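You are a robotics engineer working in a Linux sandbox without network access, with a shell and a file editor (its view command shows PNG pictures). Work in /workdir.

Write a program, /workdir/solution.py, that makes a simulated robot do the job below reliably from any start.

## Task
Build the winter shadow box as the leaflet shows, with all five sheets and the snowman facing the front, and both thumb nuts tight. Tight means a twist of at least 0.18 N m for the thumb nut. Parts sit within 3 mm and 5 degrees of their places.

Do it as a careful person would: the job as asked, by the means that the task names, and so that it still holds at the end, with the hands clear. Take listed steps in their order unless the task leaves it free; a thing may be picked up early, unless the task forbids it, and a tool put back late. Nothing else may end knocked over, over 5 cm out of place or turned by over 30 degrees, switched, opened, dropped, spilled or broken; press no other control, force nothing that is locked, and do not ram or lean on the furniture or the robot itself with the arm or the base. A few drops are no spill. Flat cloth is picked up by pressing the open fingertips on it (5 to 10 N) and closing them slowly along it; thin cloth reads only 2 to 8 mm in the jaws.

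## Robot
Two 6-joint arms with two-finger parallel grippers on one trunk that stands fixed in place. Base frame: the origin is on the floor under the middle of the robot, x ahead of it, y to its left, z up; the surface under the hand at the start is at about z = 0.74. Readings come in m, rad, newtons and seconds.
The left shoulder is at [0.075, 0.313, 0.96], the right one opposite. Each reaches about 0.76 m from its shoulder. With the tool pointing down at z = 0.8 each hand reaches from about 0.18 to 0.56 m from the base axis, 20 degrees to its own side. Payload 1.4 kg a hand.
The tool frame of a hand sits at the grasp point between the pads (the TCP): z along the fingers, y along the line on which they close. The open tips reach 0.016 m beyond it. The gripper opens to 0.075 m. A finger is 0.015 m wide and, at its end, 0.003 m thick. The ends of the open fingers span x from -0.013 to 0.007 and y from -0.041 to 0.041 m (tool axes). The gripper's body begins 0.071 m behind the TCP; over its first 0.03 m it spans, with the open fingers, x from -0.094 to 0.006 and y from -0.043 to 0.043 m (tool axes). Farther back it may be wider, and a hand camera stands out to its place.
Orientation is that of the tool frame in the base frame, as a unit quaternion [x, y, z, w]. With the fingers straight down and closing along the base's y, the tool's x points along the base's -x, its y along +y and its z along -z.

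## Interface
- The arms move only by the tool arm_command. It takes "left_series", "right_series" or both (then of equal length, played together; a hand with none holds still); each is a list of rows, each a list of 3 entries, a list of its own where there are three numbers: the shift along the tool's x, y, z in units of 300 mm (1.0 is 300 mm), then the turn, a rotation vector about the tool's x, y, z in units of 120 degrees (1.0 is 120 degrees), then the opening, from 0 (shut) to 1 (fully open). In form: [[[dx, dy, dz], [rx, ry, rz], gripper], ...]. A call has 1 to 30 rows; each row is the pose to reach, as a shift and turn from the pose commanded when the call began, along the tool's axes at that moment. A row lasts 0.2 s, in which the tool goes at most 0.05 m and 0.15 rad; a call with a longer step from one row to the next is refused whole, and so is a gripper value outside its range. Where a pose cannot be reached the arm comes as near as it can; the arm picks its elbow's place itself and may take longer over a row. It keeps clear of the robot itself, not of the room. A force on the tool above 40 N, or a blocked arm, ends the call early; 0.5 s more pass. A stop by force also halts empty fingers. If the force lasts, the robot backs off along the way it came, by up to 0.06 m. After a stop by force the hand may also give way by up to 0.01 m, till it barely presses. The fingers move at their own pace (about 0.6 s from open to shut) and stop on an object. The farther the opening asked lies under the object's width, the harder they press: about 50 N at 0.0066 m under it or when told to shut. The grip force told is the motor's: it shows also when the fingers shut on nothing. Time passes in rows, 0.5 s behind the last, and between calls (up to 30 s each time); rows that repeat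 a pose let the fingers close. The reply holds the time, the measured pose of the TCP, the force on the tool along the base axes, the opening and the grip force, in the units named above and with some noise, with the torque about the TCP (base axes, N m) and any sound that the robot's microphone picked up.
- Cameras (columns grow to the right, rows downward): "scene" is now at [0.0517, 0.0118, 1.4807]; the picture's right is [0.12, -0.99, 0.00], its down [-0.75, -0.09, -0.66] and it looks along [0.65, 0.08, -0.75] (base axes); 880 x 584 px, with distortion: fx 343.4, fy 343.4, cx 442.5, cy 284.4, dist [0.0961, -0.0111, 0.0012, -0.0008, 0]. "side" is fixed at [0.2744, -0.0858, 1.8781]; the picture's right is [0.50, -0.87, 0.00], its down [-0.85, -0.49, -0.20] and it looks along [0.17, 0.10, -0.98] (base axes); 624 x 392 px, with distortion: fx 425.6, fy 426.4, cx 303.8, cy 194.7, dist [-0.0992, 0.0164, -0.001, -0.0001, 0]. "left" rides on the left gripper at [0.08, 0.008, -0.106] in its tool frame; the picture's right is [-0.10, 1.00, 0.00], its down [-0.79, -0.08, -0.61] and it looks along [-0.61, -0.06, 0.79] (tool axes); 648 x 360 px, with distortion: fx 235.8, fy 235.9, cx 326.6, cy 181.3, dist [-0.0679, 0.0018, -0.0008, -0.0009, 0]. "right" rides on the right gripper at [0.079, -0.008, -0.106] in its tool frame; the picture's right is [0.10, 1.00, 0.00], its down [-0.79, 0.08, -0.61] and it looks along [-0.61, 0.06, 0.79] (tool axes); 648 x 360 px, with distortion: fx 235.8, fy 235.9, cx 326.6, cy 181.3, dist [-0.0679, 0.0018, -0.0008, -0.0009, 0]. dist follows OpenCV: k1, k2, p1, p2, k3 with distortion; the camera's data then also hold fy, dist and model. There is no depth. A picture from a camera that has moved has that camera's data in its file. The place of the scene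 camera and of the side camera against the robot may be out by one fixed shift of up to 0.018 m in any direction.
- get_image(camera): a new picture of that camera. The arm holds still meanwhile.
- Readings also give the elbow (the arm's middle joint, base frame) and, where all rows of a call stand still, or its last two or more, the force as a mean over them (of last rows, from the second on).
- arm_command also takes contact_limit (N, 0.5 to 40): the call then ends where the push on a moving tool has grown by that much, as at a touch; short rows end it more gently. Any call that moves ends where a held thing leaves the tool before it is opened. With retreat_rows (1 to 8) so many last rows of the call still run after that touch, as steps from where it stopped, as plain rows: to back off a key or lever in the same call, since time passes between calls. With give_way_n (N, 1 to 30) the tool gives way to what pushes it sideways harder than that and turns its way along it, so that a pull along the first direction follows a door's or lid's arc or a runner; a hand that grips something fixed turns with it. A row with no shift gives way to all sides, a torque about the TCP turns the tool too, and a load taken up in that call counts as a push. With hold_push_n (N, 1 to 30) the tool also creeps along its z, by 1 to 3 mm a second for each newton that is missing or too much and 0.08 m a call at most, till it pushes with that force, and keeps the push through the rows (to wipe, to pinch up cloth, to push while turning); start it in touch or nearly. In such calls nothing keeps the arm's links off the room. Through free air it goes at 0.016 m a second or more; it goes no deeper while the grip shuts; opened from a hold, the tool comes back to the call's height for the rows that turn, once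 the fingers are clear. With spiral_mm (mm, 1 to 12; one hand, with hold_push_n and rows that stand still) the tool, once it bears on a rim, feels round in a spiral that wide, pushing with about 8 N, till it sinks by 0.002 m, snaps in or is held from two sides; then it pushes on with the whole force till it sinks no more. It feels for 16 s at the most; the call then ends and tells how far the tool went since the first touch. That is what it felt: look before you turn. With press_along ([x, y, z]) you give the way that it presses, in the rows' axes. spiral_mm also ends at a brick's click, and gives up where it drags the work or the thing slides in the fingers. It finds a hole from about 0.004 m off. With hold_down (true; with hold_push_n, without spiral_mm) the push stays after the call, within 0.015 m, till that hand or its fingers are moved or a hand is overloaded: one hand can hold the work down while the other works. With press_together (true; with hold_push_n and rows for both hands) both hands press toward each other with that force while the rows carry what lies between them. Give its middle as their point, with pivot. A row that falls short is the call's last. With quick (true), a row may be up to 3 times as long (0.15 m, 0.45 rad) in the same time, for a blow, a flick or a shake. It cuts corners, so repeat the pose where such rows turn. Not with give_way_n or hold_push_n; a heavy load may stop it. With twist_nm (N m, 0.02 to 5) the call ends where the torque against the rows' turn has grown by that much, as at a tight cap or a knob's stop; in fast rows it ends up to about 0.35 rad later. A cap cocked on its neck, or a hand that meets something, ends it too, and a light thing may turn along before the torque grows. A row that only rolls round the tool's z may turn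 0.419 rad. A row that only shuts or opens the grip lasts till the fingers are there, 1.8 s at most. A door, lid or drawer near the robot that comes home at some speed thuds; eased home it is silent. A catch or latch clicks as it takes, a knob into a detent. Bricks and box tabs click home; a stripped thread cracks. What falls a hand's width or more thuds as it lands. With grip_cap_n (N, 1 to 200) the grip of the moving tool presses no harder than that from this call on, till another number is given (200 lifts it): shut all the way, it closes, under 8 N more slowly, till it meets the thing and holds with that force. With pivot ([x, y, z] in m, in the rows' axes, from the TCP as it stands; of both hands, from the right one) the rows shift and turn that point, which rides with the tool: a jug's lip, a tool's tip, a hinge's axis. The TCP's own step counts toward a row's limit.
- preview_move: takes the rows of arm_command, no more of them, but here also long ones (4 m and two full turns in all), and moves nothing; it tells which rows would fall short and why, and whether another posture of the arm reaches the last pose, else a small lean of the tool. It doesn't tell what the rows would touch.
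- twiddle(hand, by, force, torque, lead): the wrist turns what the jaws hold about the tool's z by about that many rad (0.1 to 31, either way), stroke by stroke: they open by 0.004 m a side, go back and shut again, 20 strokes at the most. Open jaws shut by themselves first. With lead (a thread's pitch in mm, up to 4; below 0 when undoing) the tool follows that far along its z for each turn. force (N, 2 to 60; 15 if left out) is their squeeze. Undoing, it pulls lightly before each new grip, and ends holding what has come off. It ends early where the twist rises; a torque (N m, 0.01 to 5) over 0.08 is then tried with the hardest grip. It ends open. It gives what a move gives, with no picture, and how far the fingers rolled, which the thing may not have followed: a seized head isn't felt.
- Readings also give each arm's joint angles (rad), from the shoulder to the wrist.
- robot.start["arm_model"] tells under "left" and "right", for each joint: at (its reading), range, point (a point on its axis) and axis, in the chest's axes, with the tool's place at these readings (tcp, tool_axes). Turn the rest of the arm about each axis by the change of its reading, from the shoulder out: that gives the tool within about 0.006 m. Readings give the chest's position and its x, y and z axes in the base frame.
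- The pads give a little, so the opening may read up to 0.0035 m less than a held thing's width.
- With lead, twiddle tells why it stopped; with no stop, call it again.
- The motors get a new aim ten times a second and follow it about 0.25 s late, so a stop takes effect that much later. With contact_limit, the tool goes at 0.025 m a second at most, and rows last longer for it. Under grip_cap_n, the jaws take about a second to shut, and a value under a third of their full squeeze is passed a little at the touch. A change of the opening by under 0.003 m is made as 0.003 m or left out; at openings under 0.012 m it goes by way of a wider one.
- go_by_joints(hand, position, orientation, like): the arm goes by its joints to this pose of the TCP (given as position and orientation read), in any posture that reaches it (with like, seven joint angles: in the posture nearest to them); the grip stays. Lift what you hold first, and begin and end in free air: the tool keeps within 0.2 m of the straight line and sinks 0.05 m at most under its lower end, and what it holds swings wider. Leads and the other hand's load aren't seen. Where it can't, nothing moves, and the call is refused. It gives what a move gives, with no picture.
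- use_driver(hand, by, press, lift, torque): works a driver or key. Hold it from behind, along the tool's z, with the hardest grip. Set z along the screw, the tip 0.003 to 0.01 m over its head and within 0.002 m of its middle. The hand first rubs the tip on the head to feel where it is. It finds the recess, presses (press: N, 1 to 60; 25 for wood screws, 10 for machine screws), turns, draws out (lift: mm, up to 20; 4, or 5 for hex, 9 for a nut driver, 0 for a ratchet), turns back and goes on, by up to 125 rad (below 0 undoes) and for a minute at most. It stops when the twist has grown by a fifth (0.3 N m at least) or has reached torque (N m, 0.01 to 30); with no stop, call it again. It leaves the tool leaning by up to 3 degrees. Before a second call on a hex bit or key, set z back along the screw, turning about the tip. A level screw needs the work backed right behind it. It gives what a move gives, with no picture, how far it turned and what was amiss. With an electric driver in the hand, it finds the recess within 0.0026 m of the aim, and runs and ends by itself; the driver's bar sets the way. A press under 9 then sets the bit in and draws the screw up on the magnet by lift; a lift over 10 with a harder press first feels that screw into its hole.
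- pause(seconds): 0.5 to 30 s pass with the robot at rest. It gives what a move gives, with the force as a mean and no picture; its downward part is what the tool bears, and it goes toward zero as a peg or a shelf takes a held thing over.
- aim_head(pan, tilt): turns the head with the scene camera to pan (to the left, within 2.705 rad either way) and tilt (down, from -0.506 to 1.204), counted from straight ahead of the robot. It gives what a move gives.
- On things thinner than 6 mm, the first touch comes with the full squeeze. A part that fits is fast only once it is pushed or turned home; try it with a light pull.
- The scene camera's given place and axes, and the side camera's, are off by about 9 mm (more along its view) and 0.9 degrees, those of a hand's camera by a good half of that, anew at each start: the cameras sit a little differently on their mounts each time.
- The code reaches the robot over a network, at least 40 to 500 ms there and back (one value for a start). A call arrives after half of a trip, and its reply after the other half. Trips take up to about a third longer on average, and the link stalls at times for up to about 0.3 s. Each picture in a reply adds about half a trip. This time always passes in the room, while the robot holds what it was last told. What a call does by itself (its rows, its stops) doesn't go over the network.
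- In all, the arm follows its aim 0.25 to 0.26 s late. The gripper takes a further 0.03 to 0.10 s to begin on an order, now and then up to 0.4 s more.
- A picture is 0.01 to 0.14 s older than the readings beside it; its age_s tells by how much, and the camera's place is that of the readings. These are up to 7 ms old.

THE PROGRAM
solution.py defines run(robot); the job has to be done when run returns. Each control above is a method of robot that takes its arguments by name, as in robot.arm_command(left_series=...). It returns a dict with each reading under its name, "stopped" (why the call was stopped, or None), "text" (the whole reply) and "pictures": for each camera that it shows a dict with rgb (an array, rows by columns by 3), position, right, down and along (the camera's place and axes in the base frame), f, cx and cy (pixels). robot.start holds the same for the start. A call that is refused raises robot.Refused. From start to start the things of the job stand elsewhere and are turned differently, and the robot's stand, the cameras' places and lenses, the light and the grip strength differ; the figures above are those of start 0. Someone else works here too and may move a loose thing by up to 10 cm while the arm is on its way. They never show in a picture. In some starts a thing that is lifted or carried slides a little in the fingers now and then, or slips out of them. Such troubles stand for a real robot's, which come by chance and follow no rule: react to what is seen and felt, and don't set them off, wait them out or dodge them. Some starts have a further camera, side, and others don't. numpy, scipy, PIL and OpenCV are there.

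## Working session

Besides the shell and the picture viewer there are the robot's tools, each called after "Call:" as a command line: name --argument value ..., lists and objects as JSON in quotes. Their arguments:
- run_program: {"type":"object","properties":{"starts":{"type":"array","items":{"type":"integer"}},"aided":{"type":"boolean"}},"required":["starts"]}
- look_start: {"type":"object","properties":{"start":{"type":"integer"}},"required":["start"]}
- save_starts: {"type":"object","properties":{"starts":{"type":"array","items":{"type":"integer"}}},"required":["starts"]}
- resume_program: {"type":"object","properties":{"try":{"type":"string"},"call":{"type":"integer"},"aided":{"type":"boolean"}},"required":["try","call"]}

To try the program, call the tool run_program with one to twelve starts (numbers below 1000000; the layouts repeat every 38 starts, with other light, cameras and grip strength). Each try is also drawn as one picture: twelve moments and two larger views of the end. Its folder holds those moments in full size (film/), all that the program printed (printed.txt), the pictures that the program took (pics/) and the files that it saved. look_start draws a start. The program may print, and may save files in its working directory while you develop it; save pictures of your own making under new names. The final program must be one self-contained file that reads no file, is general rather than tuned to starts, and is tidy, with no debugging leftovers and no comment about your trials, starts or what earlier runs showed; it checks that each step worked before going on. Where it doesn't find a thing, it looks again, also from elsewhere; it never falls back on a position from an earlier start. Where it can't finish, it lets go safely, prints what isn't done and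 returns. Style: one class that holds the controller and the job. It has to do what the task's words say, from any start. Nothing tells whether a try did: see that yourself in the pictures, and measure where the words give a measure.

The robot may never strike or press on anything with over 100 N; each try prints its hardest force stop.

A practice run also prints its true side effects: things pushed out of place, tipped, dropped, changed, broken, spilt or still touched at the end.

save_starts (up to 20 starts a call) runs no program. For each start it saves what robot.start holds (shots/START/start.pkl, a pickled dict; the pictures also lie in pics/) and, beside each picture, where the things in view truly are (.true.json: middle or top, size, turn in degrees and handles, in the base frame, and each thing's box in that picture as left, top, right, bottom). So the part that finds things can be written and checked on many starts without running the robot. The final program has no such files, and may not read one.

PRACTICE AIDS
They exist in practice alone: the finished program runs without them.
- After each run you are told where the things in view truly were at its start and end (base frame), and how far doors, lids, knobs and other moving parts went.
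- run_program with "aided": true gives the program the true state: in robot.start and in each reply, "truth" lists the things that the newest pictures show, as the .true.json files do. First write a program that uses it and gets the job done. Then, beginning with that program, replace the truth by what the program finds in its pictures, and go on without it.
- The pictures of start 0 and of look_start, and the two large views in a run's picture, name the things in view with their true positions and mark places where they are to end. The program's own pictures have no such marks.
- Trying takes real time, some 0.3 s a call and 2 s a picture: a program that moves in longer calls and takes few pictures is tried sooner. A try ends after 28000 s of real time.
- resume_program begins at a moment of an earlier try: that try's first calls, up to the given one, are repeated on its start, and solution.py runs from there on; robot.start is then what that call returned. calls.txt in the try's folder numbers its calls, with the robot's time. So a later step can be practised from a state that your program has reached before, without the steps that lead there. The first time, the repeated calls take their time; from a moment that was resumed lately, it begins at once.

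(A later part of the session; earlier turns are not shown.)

```bash
cd /workdir && f(){ grep -v "^  \|Traceback\|run_path" | sed 's/DBG d2 [0-9]* //g'; }; cat runs/038_start70/log.txt | f | grep -A22 "was blocked" | tail -18 | cut -c1-200; grep -h "haul 4 " runs/038_*/log.txt | cut -c1-120; ls runs/038_start70; sed -n 560,580p runs/038_start70/calls.txt | cut -c1-220
```

```text
[592 p106] [594 p107] DBG sight left 0.15 0.9 461 [-3.2 -2.  -0.  -1.1 -6.5 -9.7]
[596 p108] DBG sight left 0.15 0.75 387 [ 0.3 -0.2  0.1 -2.2 -3.6 -1.7]
[599 p109] DBG sight right 0.15 0.91 515 [-0.1 -0.1 -0.6  0.5 -3.1 -2.7]
[601 p110] DBG sight right 0.15 0.79 460 [ 0.3  0.8  0.7  2.6 -3.2  1.6]
DBG pushed [-93.5   4.3   0.    0.    0.   75.7]
DBG haul 4 [[22.6, 0.7, -0.7], [1.6, 0.7, -2.1]] [[9.2, 0.3, -1.5], [5.0, -0.2, -1.5]]
DBG haul 8 [[-10.4, -0.2, -8.3], [0.9, 2.1, -0.7]] [[-4.0, 1.0, -1.5], [1.1, -0.7, -1.5]]
DBG haul 10 [[11.5, 0.6, -8.3], [16.8, 3.6, -0.6]] [[-4.8, 1.0, -1.5], [1.9, -0.4, -1.5]]
DBG haul 10 [[10.7, 0.6, -8.1], [16.3, 3.8, -0.8]] [[-3.9, 1.1, -1.5], [3.3, -0.2, -1.5]]
DBG haul 10 [[10.9, 0.6, -7.2], [15.8, 3.9, -1.1]] [[-3.0, 1.1, -1.5], [4.6, -0.0, -1.5]]
DBG haul 10 [[10.5, 0.6, -7.3], [15.4, 4.0, -1.2]] [[-2.1, 1.1, -1.5], [5.8, 0.2, -1.5]]
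DBG haul 10 [[10.0, 0.7, -7.2], [15.1, 4.2, -1.2]] [[-1.3, 1.2, -1.5], [7.1, 0.5, -1.5]]
DBG haul 10 [[1.3, 0.1, -8.5], [-8.0, 3.1, -1.7]] [[-0.5, 1.2, -1.5], [8.3, 0.7, -1.5]]
[631 p111] DBG sight left 0.15 0.89 468 [-1.9  7.6 -0.4 -0.3 -7.5 55. ]
[633 p112] DBG sight left 0.15 0.74 395 [ 0.4 -0.2  0.9 -1.1 -7.8  0.3]
[636 p113] DBG sight right 0.15 0.87 476 [ 0.6  0.4 -0.3  1.7 -2.1 -3.6]
[638 p114] DBG sight right 0.15 0.89 430 [ 0.3  0.6  1.6  2.  -4.4  2.1]
DBG pushed [-1.6  7.   0.   0.   0.  50.4]
DBG d2 2 DBG haul 4 [[-1.0, 1.1, 1.1], [-1.0, -1.9, 1.3]] [[-3.9, 0.2, -2.0], [-3.8, -0.3, -2.0]]
DBG haul 4 [[-1.7, -4.4, -0.5], [1.1, 0.5, -2.1]] [[5.1, -1.0, -1.5], [3.9, -0.1, -1.5]]
DBG d2 2 DBG haul 4 [[-1.1, 1.1, 0.5], [0.2, -0.6, 1.2]] [[-3.5, 0.1, -2.0], [-3.5, -0.2, -2.0]]
DBG d2 2 DBG haul 4 [[-1.7, 0.8, 1.3], [-2.3, 0.7, 0.9]] [[-4.0, 0.1, -2.0], [-4.1, 0.1, -2.0]]
DBG haul 4 [[-0.7, 0.7, -0.9], [-1.9, -1.5, -1.3]] [[3.9, 0.0, -1.5], [3.8, -0.5, -1.5]]
DBG d2 2 DBG haul 4 [[-1.0, 0.3, 1.4], [-1.6, -0.5, 0.9]] [[-4.0, 0.1, -2.0], [-4.1, -0.1, -2.0]]
DBG haul 4 [[-23.7, -1.8, -3.0], [-19.1, -4.0, -4.2]] [[8.8, -0.7, -1.5], [4.7, 0.3, -1.5]]
DBG d2 4 DBG haul 4 [[-1.8, 0.5, 0.7], [-1.6, -0.8, 0.7]] [[-3.5, 0.1, -2.0], [-3.6, -0.1, -2.0]]
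DBG haul 4 [[-2.8, 0.0, -1.4], [-1.2, -1.2, -2.7]] [[4.2, -0.2, -1.5], [3.4, -0.4, -1.5]]
DBG d2 3 DBG haul 4 [[-0.9, 1.3, 1.7], [-1.0, -1.9, 0.5]] [[-3.9, 0.2, -2.0], [-4.0, -0.4, -2.0]]
DBG haul 4 [[-2.8, -0.2, -1.9], [-0.4, 0.4, -0.7]] [[3.9, -0.0, -1.5], [3.9, 0.1, -1.5]]
DBG d2 3 DBG haul 4 [[-0.2, 0.1, 1.3], [0.2, -2.1, 1.4]] [[-3.6, 0.1, -2.0], [-3.5, -0.3, -2.0]]
DBG haul 4 [[47.1, -4.1, -1.0], [1.5, 6.0, -0.6]] [[10.0, -0.5, -1.5], [5.5, 1.2, -1.5]]
DBG d2 2 DBG haul 4 [[-0.8, -0.5, 1.4], [-0.4, -0.6, 1.9]] [[-3.7, -0.2, -2.0], [-3.8, -0.2, -2.0]]
DBG haul 4 [[41.7, -4.9, -0.7], [-1.6, 4.4, -0.3]] [[9.8, -0.8, -1.5], [4.6, 0.5, -1.5]]
DBG d2 2 DBG haul 4 [[-0.6, -0.6, 1.5], [-0.7, -1.4, 1.3]] [[-3.7, 0.1, -2.0], [-3.9, -0.1, -2.0]]
DBG haul 4 [[47.4, -3.2, -0.4], [2.9, 5.3, 0.4]] [[10.3, -0.6, -1.5], [5.4, 0.8, -1.5]]
DBG d2 3 DBG haul 4 [[1.0, 0.1, 1.2], [0.9, -2.9, 1.2]] [[-3.5, 0.0, -2.0], [-3.4, -0.5, -2.0]]
DBG haul 4 [[-20.1, 0.5, -5.2], [-12.0, 1.0, -1.2]] [[9.5, -0.2, -1.5], [4.3, 0.5, -1.5]]
DBG d2 1 DBG haul 4 [[-0.4, -1.1, 1.8], [0.7, -2.4, 1.0]] [[-4.0, -0.1, -2.0], [-3.8, -0.4, -2.0]]
DBG haul 4 [[44.8, -0.0, -0.0], [9.5, 5.0, -1.7]] [[9.6, -0.0, -1.5], [3.8, 0.6, -1.5]]
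DBG haul 4 [[22.6, 0.7, -0.7], [1.6, 0.7, -2.1]] [[9.2, 0.3, -1.5], [5.0, -0.2, -1.5]]
calls.txt
film
film.png
log.txt
pics
printed.txt
rec.pkl
solution.py
state_122.pkl
state_161.pkl
state_190.pkl
state_212.pkl
state_236.pkl
state_256.pkl
state_276.pkl
state_295.pkl
state_322.pkl
state_35.pkl
state_436.pkl
state_560.pkl
state_682.pkl
state_80.pkl
560 1166.6 s get_image
561 1171.1 s arm_command
562 1176.3 s arm_command
563 1180.5 s arm_command
564 1185.8 s arm_command
565 1188.0 s arm_command
566 1193.6 s arm_command
567 1195.8 s arm_command
568 1197.0 s arm_command
569 1198.0 s arm_command
570 1199.0 s arm_command
571 1200.0 s arm_command
572 1201.2 s arm_command
573 1201.9 s arm_command
574 1202.7 s go_by_joints
575 1203.5 s go_by_joints
576 1204.5 s arm_command
577 1205.8 s arm_command
578 1208.2 s arm_command
579 1213.4 s arm_command
580 1215.8 s arm_command
```

```bash
cd /workdir && cat > t67.py <<'E'
from lib import *
for k in (44,45,46,47,48):
    b,v=from_pic('038_start53',k); print(k,b.opening('right'))
ims=[from_pic('038_start53',k)[1].rgb for k in (45,46)]
save('a',np.hstack(ims))
E
python3 t67.py
```

```text
44 0.0274
45 0.0274
46 0.0274
47 0.0274
48 0.0274
```

```bash
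cd /workdir && cat > t68.py <<'E'
from lib import *
import sys
for run in sys.argv[1:]:
    views,log=pickle.load(open(f'runs/{run}/rec.pkl','rb'))
    b,v=from_pic(run,len(views)-1); print(run,'box',b.box[:2,3])
    rows=[]
    for i in range(len(log)//2,len(log)-1):
        if log[i][0]=='left' and log[i+1][0]=='right':
            out=''
            for h,c,q,f,t in log[i:i+2]:
                p=apply(forward(h,q),PINCH); out+=f'{h[0]} {(p*1000).round(0)} cmd-p {((apply(forward(h,c),PINCH)-p)*1000).round(0)} F {np.array(f)}  '
            if p[2]<.79: rows.append(out)
    print('\n'.join(rows[:12]))
E
python3 t68.py 038_start70 038_start64 038_start56 | cut -c1-170
```

```text
038_start70 box [0.5 0.1]Traceback (most recent call last):
  File "/workdir/t68.py", line 11, in <module>
    p=apply(forward(h,q),PINCH); out+=f'{h[0]} {(p*1000).round(0)} cmd-p {((apply(forward(h,c),PINCH)-p)*1000).round(0)} F {np.array(f)}  '
                         ^^^^^
NameError: name 'PINCH' is not defined. Did you mean: 'PERCH'?
```

View /workdir/v/a.png

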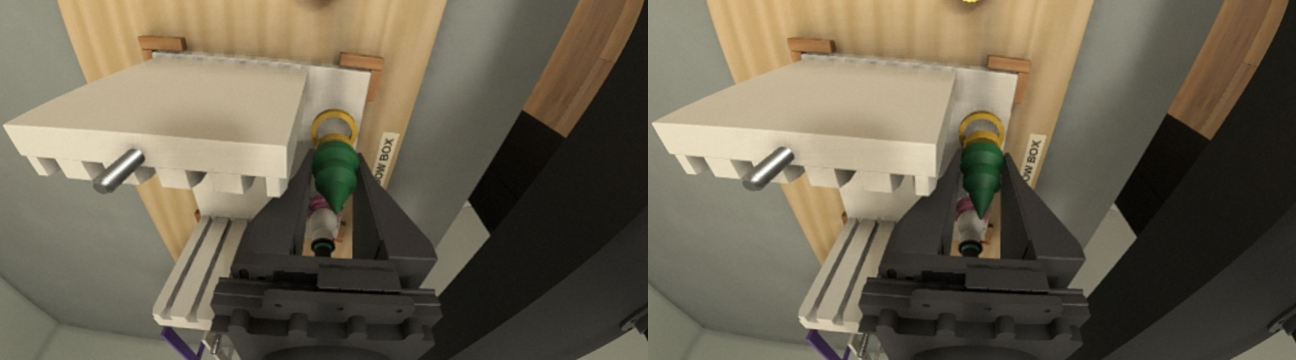

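```bash
cd /workdir && sed -i 's/^import sys$/import sys; PINCH=np.array([-1,0,9])*MM/' t68.py && python3 t68.py 038_start70 038_start64 038_start56 | cut -c1-170
```

```text
038_start70 box [0.5 0.1]
l [249. 318. 746.] cmd-p [-2.  0. -6.] F [-2.4 -1.  13.1]  r [252. -31. 778.] cmd-p [-9. -2. -5.] F [-0.7 -0.1  1.9]  
l [251. 318. 746.] cmd-p [47. -3.  3.] F [-8.4 -2.7 14. ]  r [262. -33. 750.] cmd-p [19.  8. -0.] F [-8.4 -3.3  3.4]  
l [252. 318. 746.] cmd-p [69. -1.  7.] F [-11.3  -3.7  13.2]  r [270. -34. 750.] cmd-p [28.  8.  1.] F [-6.8 -1.3  5.9]  
l [254. 318. 746.] cmd-p [98. -2. 14.] F [-14.2  -3.9  13.5]  r [286. -36. 751.] cmd-p [26. 11.  1.] F [-6.7 -2.4  2.1]  
l [255. 318. 746.] cmd-p [133.  -4.  25.] F [-18.1  -5.   17.3]  r [287. -37. 750.] cmd-p [37. 14.  2.] F [-11.3  -3.6   4.7]  
l [257. 318. 746.] cmd-p [173.  -5.  44.] F [-22.7  -3.8  21.6]  r [309. -36. 751.] cmd-p [32. 16.  4.] F [-9.7 -3.6  3.8]  
l [272. 317. 746.] cmd-p [ 9. -1.  1.] F [-0.9 -0.3 -0.3]  r [306. -35. 751.] cmd-p [ 0. -0.  0.] F [-0.9  0.4 -0.8]  
l [273. 317. 746.] cmd-p [8. 1. 2.] F [-0.8  0.   1.5]  r [307. -35. 751.] cmd-p [-1. -4. -0.] F [ 1.   0.5 -1.1]  
l [260. 315. 759.] cmd-p [-4. -0.  3.] F [ 2.8  0.1 -1.8]  r [289. -36. 762.] cmd-p [-3. -0.  7.] F [ 1.9  1.5 -1.6]  
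l [271. 312. 746.] cmd-p [-2.  0. -7.] F [-0.8 -0.4 10. ]  r [293. -36. 779.] cmd-p [-1. -3. -8.] F [ 0.  -0.4  1.1]  
l [273. 313. 746.] cmd-p [49. -4.  4.] F [-9.5 -1.7 12.6]  r [310. -32. 750.] cmd-p [18.  4. -2.] F [-6.2 -2.4  2.7]  
l [274. 313. 746.] cmd-p [70. -1.  8.] F [-12.5  -2.7  14. ]  r [310. -33. 750.] cmd-p [25.  4. -2.] F [-7.3 -2.3  3.4]  
038_start64 box [0.5 0.1]
l [247. 318. 747.] cmd-p [-1. -1. -7.] F [-1.6 -1.3 16.3]  r [237. -34. 774.] cmd-p [-3.  2. -3.] F [ 0.1 -0.4  1.8]  
l [249. 319. 747.] cmd-p [50. -8.  1.] F [-9.9 -2.4 13.4]  r [247. -36. 748.] cmd-p [26. 13. -1.] F [-7.4 -3.3  4.6]  
l [251. 319. 747.] cmd-p [ 73. -10.   5.] F [-12.5  -2.   14.3]  r [255. -37. 748.] cmd-p [39. 15.  1.] F [-9.9 -1.5  6. ]  
l [253. 320. 748.] cmd-p [104.  -9.  12.] F [-15.2  -3.8  15.5]  r [275. -37. 748.] cmd-p [38. 20.  4.] F [-9.2 -3.6  6.2]  
l [255. 320. 748.] cmd-p [141. -13.  24.] F [-18.8  -3.2  16.3]  r [291. -36. 748.] cmd-p [38. 23.  5.] F [-7.6 -3.4  2.2]  
l [431. 307. 786.] cmd-p [ 9. -3.  5.] F [2.1 0.1 0.3]  r [332. -21. 753.] cmd-p [12. 10.  2.] F [-3.9 -3.1  2. ]  
l [390. 310. 766.] cmd-p [-23.  -1. -15.] F [-3.3 -0.3  8.3]  r [332. -20. 749.] cmd-p [ 7.  2. -1.] F [-3.7 -2.1  2.8]  
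l [387. 310. 766.] cmd-p [-56.   6. -26.] F [-1.1 -3.9 13.1]  r [333. -21. 749.] cmd-p [10. -4. -4.] F [-6.1 -0.7  4. ]  
l [385. 310. 765.] cmd-p [-80.  11. -29.] F [ 0.7 -3.6 15.3]  r [334. -21. 749.] cmd-p [ 21. -11.  -4.] F [-7.9  0.5  5.1]  
l [383. 310. 765.] cmd-p [-93.  14. -29.] F [ 0.8 -4.6 21.2]  r [335. -22. 749.] cmd-p [ 35. -14.  -3.] F [-10.5   1.8   6.2]  
l [383. 311. 765.] cmd-p [-97.  16. -28.] F [ 0.7 -6.7 21.7]  r [337. -23. 748.] cmd-p [ 55. -15.  -1.] F [-14.7   3.1   6.5]  
l [388. 312. 765.] cmd-p [-97.  16. -28.] F [ 1.9 -6.1 21.9]  r [355. -24. 749.] cmd-p [ 65. -14.   4.] F [-12.5   1.9   5.2]  
038_start56 box [0.6 0. ]
l [240. 222. 745.] cmd-p [-5. -5. -6.] F [-1.  -0.2 12.8]  r [ 240. -148.  775.] cmd-p [-2. -2. -5.] F [ 1.2 -1.1  1.9]  
l [242. 222. 745.] cmd-p [ 42. -16.   2.] F [-9.8 -1.1 10.6]  r [ 259. -147.  745.] cmd-p [22. 10.  1.] F [-7.7 -1.6  4.4]  
l [243. 221. 745.] cmd-p [ 65. -16.   5.] F [-12.5  -1.9  11.6]  r [ 259. -146.  746.] cmd-p [36.  8.  1.] F [-10.2  -1.4   4.3]  
l [252. 222. 745.] cmd-p [ 85. -22.  10.] F [-12.1  -0.8  18.3]  r [ 276. -147.  745.] cmd-p [37. 11.  3.] F [-8.3  0.   6.3]  
l [316. 219. 746.] cmd-p [ 51. -25.  16.] F [-6.4  3.  -1.1]  r [ 313. -141.  749.] cmd-p [16.  6.  0.] F [-1.5 -0.9  1.1]  
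l [325. 214. 746.] cmd-p [ 38. -19.  10.] F [-7.9  2.   1.9]  r [ 318. -138.  747.] cmd-p [10.  0. -1.] F [-5.  -2.   2.8]  
l [325. 215. 746.] cmd-p [ 37. -14.   5.] F [-8.9  0.4  5.7]  r [ 318. -138.  747.] cmd-p [13. -4. -4.] F [-5.4  0.7  3.8]  
l [326. 215. 746.] cmd-p [43. -8.  4.] F [-10.8  -2.    8.3]  r [ 319. -138.  748.] cmd-p [ 25. -10.  -3.] F [-9.6  2.2  6.2]  
l [350. 213. 746.] cmd-p [32. -5.  5.] F [-7.9 -0.2  3.6]  r [ 340. -142.  747.] cmd-p [21. -8. -2.] F [-7.3 -0.5  3.2]  
l [359. 214. 745.] cmd-p [28. -2.  3.] F [-7.4 -0.4  3.9]  r [ 348. -142.  747.] cmd-p [25. -8. -2.] F [-5.1  2.   2.5]  
l [369. 214. 745.] cmd-p [25.  0.  2.] F [-7.3 -1.1  5.6]  r [ 362. -143.  747.] cmd-p [25. -8. -1.] F [-6.5  1.6  4.3]  
l [378. 215. 745.] cmd-p [24.  2.  1.] F [-7.5 -1.9  5.1]  r [ 374. -145.  747.] cmd-p [27. -7. -1.] F [-5.7  0.   1.8]  
```

```bash
cd /workdir && cat > e2.py <<'E'
from ed import sub
s=open('src/j_job.py').read()
a=s.index('    def haul(self'); b=s.index('        self.move_both({hand: self.tool(hand) for hand in SIDE}, {hand: [0, 0.7')
s=s[:a]+'''    def haul(self, starts, ways, press):
        """Slides the board with both hands, which go level ways from their starts, pressing down a little.

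        The aims keep one step ahead of the slower hand, and each hand's force grows as long as it lags.
        """
        step, share = 0.012 / max(map(np.linalg.norm, ways.values())), 0.0
        force = {hand: 3.5 * unit(way) - [0, 0, press] for hand, way in ways.items()}
        for k in range(int(2 / step) + 16):
            made = {hand: apply(self.tool(hand), PINCH) - apply(starts[hand], PINCH) for hand in SIDE}
            least = min(made[hand] @ way / (way @ way) for hand, way in ways.items())
            if least > 1 - step / 4:
                break
            print("DBG haul", k, round(least, 2), [((share * ways[h] - made[h])*1000).round(1).tolist() for h in SIDE], [f.round(1).tolist() for f in force.values()]) if k % 2 == 0 else 0
            for hand, way in ways.items():
                force[hand] = np.clip(force[hand] + (share * way - made[hand]) * [80, 60, 0], -14, 14)
            shares = np.linspace(share, np.clip(least + 1.3 * step, share, min(1.0, share + step)), 3)[1:]
            paths = {hand: [self.solve(hand, pose(s * way) @ starts[hand]) for s in shares] for hand, way in ways.items()}
            if not self.drive(paths, {hand: [force[hand]] * 2 for hand in SIDE}):
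                break
            share = shares[-1]
'''+s[b:]
open('src/j_job.py','w').write(s)
sub('j_job.py','''self.haul(before, {hand: shifted(T, dx=shift - 0.004) for hand, T in before.items()}, 2.0)''','''self.haul(before, dict.fromkeys(SIDE, np.array([shift - 0.004, 0, 0])), 2.0)''')
sub('j_job.py','''            starts, goals = self.edge_pushes(shifted(self.box, dx=-0.008)), self.edge_pushes(self.home_of_box)
            if max(goals[hand][0, 3] - starts[hand][0, 3] for hand in SIDE) < 0.018:
                return
''','''            starts, goals = self.edge_pushes(shifted(self.box, dx=-0.008)), self.edge_pushes(self.home_of_box)
            ways = {hand: goals[hand][:3, 3] - starts[hand][:3, 3] for hand in SIDE}
            if max(way[0] for way in ways.values()) < 0.02:
                return
''')
sub('j_job.py','''                self.straight(hand, T, 0.006, force=[0, 0, -1.5])
            self.haul(starts, goals, 1.5)
            self.move_both({hand: shifted(self.tool(hand), dx=-0.012, dz=0.012) for hand in SIDE})
            self.find_board_again(self.home_of_box)
''','''                self.straight(hand, T, 0.006, force=[0, 0, -1.0])
                print("DBG touch", (self.tool(hand) - T)[:3, 3]*1000)
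                starts[hand] = shifted(T, dz=self.tool(hand)[2, 3] - T[2, 3] + 0.0025)
            self.haul(starts, ways, 0.3)
            left, right = (apply(self.tool(hand), (0, 0, 0.016)) for hand in SIDE)
            edge = pose((*(left + right)[:2] / 2, self.table), rz(math.atan2(right[0] - left[0], left[1] - right[1])))
            self.move_both({hand: shifted(self.tool(hand), dx=-0.012, dz=0.012) for hand in SIDE})
            self.find_board_again(edge @ pose((0.003 - BOARD_LOW[0], 0, 0)))
''')
sub('i_handle.py','''for k in range(1, 20)]:''','''for k in range(1, 10)]:''')
sub('g_find.py','''for turn in (0, -0.1, 0.1) for reaches in ((8, 6, 4, 3, 2, 2), (3, 2, 2))),''','''for turn in (0, -0.1, 0.1, -0.25, 0.25) for reaches in ((8, 6, 4, 3, 2, 2), (3, 2, 2))),''')
E
python3 e2.py; cat > t69.py <<'E'
from lib import *
for k in (45,46,47,48):
    b,v=from_pic('038_start53',k); np.set_printoptions(precision=1); b.refit_held('fir',v)
E
python3 t69.py; for f in runs/03[78]_*/log.txt runs/037_*/printed.txt; do [ -f $f ] && python3 - $f <<'E'
import sys,re
t=open(sys.argv[1]).read().split('\n=== ')
print(sys.argv[1][5:16],[s.count('DBG hover') for s in t[3:13]])
E
done; grep "===" runs/038_start64/log.txt | tail -3
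```

```text
DBG held fir  0.78 74 [ -0.1  -0.1   0.2  -2.7 -10.    0.1] TRUE [ 1.9 -0.7  0.1] yaw 134 vs 80.1 tilt 1 vs 1
DBG held fir  0.72 69 [  -0.1   -0.2    2.7    1.1 -150.2    0.2] TRUE [  0.9   9.2 -12.1] yaw 135 vs 80.0 tilt 14 vs 8
DBG held fir  0.74 68 [-0.  -0.   0.3 -0.8 -5.3  0. ] TRUE [ -0.3   8.1 -13.8] yaw 134 vs 80.0 tilt 22 vs 0
DBG held fir  0.66 68 [-0.  -0.2 -0.2  5.5 -8.8  0.1] TRUE [ -1.1   8.8 -13.7] yaw 133 vs 79.9 tilt 22 vs 1
038_start39 [1, 1, 2, 1, 1, 2, 0, 1, 7, 3]
038_start41 [1, 1, 1, 1, 1, 1, 2, 0]
038_start53 [1, 23, 1, 1, 1, 1, 1, 1, 2, 2]
038_start56 [1, 1, 1, 1, 1, 1, 1, 1, 7, 2]
038_start58 [1, 1, 1, 1, 1, 1, 2, 1, 6, 4]
038_start60 [2, 1, 1, 1, 2, 1, 1, 1, 6, 2]
038_start64 [1, 1, 1, 1, 1, 1, 1, 1, 2, 2]
038_start65 [2, 1, 1, 1, 1, 1, 1, 1, 2, 3]
038_start68 [2, 1, 1, 1, 1, 1, 1, 1, 3, 2]
038_start7/ [3, 2, 1, 1, 1, 2, 2, 1, 2, 2]
038_start70 [1, 1, 1, 1, 1, 1, 1, 1, 2, 2]
038_start75 []
037_start10 [1, 1, 2, 1, 2, 1, 1, 1, 2, 2]
037_start12 [1, 1, 1, 1, 1, 1, 1, 1, 2, 3]
037_start17 [1, 1, 1, 1, 1, 1, 1, 1, 2, 3]
037_start2/ [2, 1, 2, 1, 1, 1, 1, 1, 2, 10]
037_start23 [1, 1, 1, 1, 2, 1, 1, 1, 2, 2]
037_start30 [2, 1, 1, 1, 1, 1, 0, 0]
037_start34 [2, 3, 1, 1, 1, 1, 1, 1, 2, 9]
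037_start37 [1, 1, 1, 1, 1, 1, 1, 1, 2, 0]
037_start7/ [0, 0]
037_start9/ [1, 2, 1, 1, 1, 1, 1, 1, 3, 2]
=== first nut call 438 clock 997.6 cpu 65
=== second nut call 556 clock 1313.6 cpu 71
=== end call 633 clock 1524.6 cpu 78
```

```bash
cd /workdir && python3 - <<'E'
from ed import sub
sub('i_handle.py','''        goal = plan.goal
        for radius, angle in [(0, 0)] * 2 + [(0.9 * math.sqrt(k), 2.4 * k) for k in range(1, 10)]:''','''        goal, count = plan.goal, 20 if name in NUTS else 8
        for radius, angle in [(0, 0)] * 2 + [(0.9 * math.sqrt(k), 2.4 * k) for k in range(1, count)]:''')
E
cat > b2.py <<'E'
def body(b):
    b.lost = []
    b.push_board_back()
E
cat b1.py; python3 mk.py b2.py 038_start64 556; cat mk.py
```

```text
def body(b):
    b.work()
import sys,glob,re,base64,zlib
src=''.join(open(f).read() for f in sorted(glob.glob('/workdir/src/[a-y]_*.py')))
if sys.argv[1]=='final':
    src=''.join(l for l in src.splitlines(True) if 'DBG' not in l)+open('/workdir/src/z_run.py').read()
else:
    st,call=None,0
    if len(sys.argv)>2:
        call=int(sys.argv[3]); st=base64.b64encode(zlib.compress(open(f'/workdir/runs/{sys.argv[2]}/state_{call}.pkl','rb').read())).decode()
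    src+=open('/workdir/dev.py').read()+f'STATE={st!r}\nCALL={call}\n'+open(sys.argv[1]).read()
compile(src,'solution.py','exec'); open('/workdir/solution.py','w').write(src)
```

Call:
resume_program --try "038_start64" --call 556 --aided true

```text
start 64: the program ran to its end; ended at 1421 s after 42 calls; force stops 0; side effects: none; picture: runs/039_start64/film.png
truly, at the start (base frame, m): night sky sheet middle [0.482, 0.373, 0.799], turned -90.0 degrees; village sheet middle [0.617, 0.373, 0.799], turned -90.0 degrees; fir wood sheet middle [0.437, 0.373, 0.799], turned -90.0 degrees; snowdrift sheet middle [0.572, 0.373, 0.799], turned -90.0 degrees; front arch sheet middle [0.527, 0.373, 0.799], turned -90.0 degrees; shadow box roof middle [0.585, -0.09, 0.764], turned -90.0 degrees; wooden snowman figure middle [0.461, -0.22, 0.778], turned -41.0 degrees; wooden fir figure middle [0.382, 0.037, 0.77], turned 159.0 degrees; thumb nut middle [0.461, -0.034, 0.755], turned -51.0 degrees; thumb nut middle [0.418, -0.105, 0.755], turned -71.0 degrees
truly, at the end (base frame, m): night sky sheet middle [0.588, 0.139, 0.811], turned -90.0 degrees; village sheet middle [0.568, 0.139, 0.811], turned -90.0 degrees; fir wood sheet middle [0.548, 0.139, 0.811], turned -90.0 degrees; snowdrift sheet middle [0.528, 0.14, 0.811], turned -90.0 degrees; front arch sheet middle [0.508, 0.14, 0.811], turned -90.0 degrees; shadow box roof middle [0.548, 0.139, 0.877], turned -90.0 degrees; wooden snowman figure middle [0.473, 0.179, 0.79], turned -89.0 degrees; wooden fir figure middle [0.473, 0.094, 0.791], turned -115.0 degrees; thumb nut middle [0.548, 0.218, 0.877], turned -50.0 degrees; thumb nut middle [0.548, 0.061, 0.877], turned -72.0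 degrees
=== end call 598 clock 1421.3 cpu 4
```

```bash
cd /workdir && cat > lg <<'E'
#!/bin/bash
grep -v "^  \|Traceback\|run_path" runs/$1/log.txt | sed 's/DBG d2 [0-9]* //g; s/DBG //g'
E
chmod +x lg; ./lg 039_start64 | cut -c1-170;  python3 t68.py 039_start64 | cut -c1-170
```

```text
touch [-7.5  1.1  1. ]
touch [-1.3 -7.4  0. ]
haul 0 -0.05 [[7.6, -1.3, 2.5], [1.4, 7.6, 2.5]] [[3.5, -0.0, -0.3], [3.5, -0.0, -0.3]]
haul 2 0.1 [[4.4, 0.3, -1.1], [5.8, 3.2, 0.9]] [[3.5, -0.0, -0.3], [3.2, 0.6, -0.3]]
haul 4 0.27 [[2.9, -0.1, -0.6], [2.6, 2.8, 0.4]] [[3.7, 0.0, -0.3], [3.5, 0.9, -0.3]]
haul 6 0.45 [[0.6, -0.3, -0.6], [-0.2, 2.1, 0.0]] [[3.6, -0.0, -0.3], [3.5, 1.2, -0.3]]
haul 8 0.61 [[2.0, -0.5, -0.7], [0.2, 1.6, -0.2]] [[3.6, -0.1, -0.3], [3.3, 1.4, -0.3]]
haul 10 0.77 [[2.4, -0.5, -0.7], [1.9, 0.8, -0.8]] [[3.7, -0.2, -0.3], [3.2, 1.5, -0.3]]
haul 12 0.94 [[2.0, -0.3, -1.3], [1.8, 0.4, -1.5]] [[3.6, -0.3, -0.3], [3.2, 1.6, -0.3]]
haul 14 0.97 [[4.2, -0.5, -1.5], [3.3, 0.3, -1.8]] [[4.2, -0.3, -0.3], [3.8, 1.6, -0.3]]
haul 16 0.97 [[4.0, -0.4, -1.4], [2.9, 0.4, -1.8]] [[4.9, -0.4, -0.3], [4.3, 1.7, -0.3]]
haul 18 0.98 [[3.4, -0.4, -1.6], [2.4, 0.4, -1.9]] [[5.5, -0.4, -0.3], [4.7, 1.7, -0.3]]
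[590 p0] sight left 0.15 0.93 448 [ 0.7  1.8 -0.1  0.1 -9.7  0.3]
[592 p1] sight left 0.15 0.84 391 [-0.6 -0.4 -0.5 -0.6 -4.6 -1.9]
[595 p2] sight right 0.15 0.92 430 [-0.3  0.4 -0.4  1.1 -5.4 -1.8]
[597 p3] sight right 0.15 0.91 360 [-0.2  0.8  0.9 -1.6 -1.2  1.2]
pushed [13.9  0.7  0.   0.   0.  -6.1]

=== end call 598 clock 1421.3 cpu 4
039_start64 box [0.5 0.1]
l [388. 316. 750.] cmd-p [37. -6.  4.] F [-5.5 -0.4  2.1]  r [383. -32. 752.] cmd-p [29. 13.  4.] F [-6.7 -2.5  2.8]  
l [391. 317. 750.] cmd-p [42. -5.  4.] F [-8.6 -0.4  2.5]  r [386. -33. 752.] cmd-p [34. 13.  5.] F [-9.4 -3.5  3.5]  
l [392. 317. 750.] cmd-p [43. -5.  3.] F [-6.5 -0.7  6.7]  r [388. -33. 752.] cmd-p [39. 18.  6.] F [-9.  -3.1  3.4]  
l [392. 316. 750.] cmd-p [39. -5.  1.] F [-4.7 -1.2  8. ]  r [388. -33. 752.] cmd-p [41. 18.  6.] F [-9.5 -2.3  2.6]  
l [392. 317. 750.] cmd-p [43. -5.  2.] F [-4.4 -1.   9. ]  r [388. -33. 752.] cmd-p [42. 19.  7.] F [-10.1  -2.2   4.1]  
l [393. 316. 750.] cmd-p [45. -6.  3.] F [-6.2 -1.1  7.9]  r [389. -33. 752.] cmd-p [43. 19.  8.] F [-7.7 -1.7  4.1]  
l [393. 317. 750.] cmd-p [48. -7.  4.] F [-6.2 -0.8  7.4]  r [389. -33. 752.] cmd-p [45. 20.  8.] F [-9.7 -3.6  2.9]  
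l [413. 314. 750.] cmd-p [30. -6.  5.] F [-2.9  1.7  0.5]  r [406. -32. 753.] cmd-p [28. 20.  8.] F [-6.4 -5.1  1.2]  
l [411. 315. 749.] cmd-p [-10.   2.  -7.] F [-0.9  0.1  1.5]  r [404. -32. 752.] cmd-p [-4.  0. -4.] F [-1.7 -1.3  1.2]  
l [397. 314. 758.] cmd-p [-3. -3.  5.] F [ 2.   0.8 -2.3]  r [391. -35. 758.] cmd-p [-4.  6. 13.] F [ 2.5  2.1 -1.4]  
```

```bash
cd /workdir && sed -i 's|if least > 1 - step / 4:|if least > 1 - 0.6 * step:|' src/j_job.py && python3 mk.py b1.py
```

```text
(no output)
```

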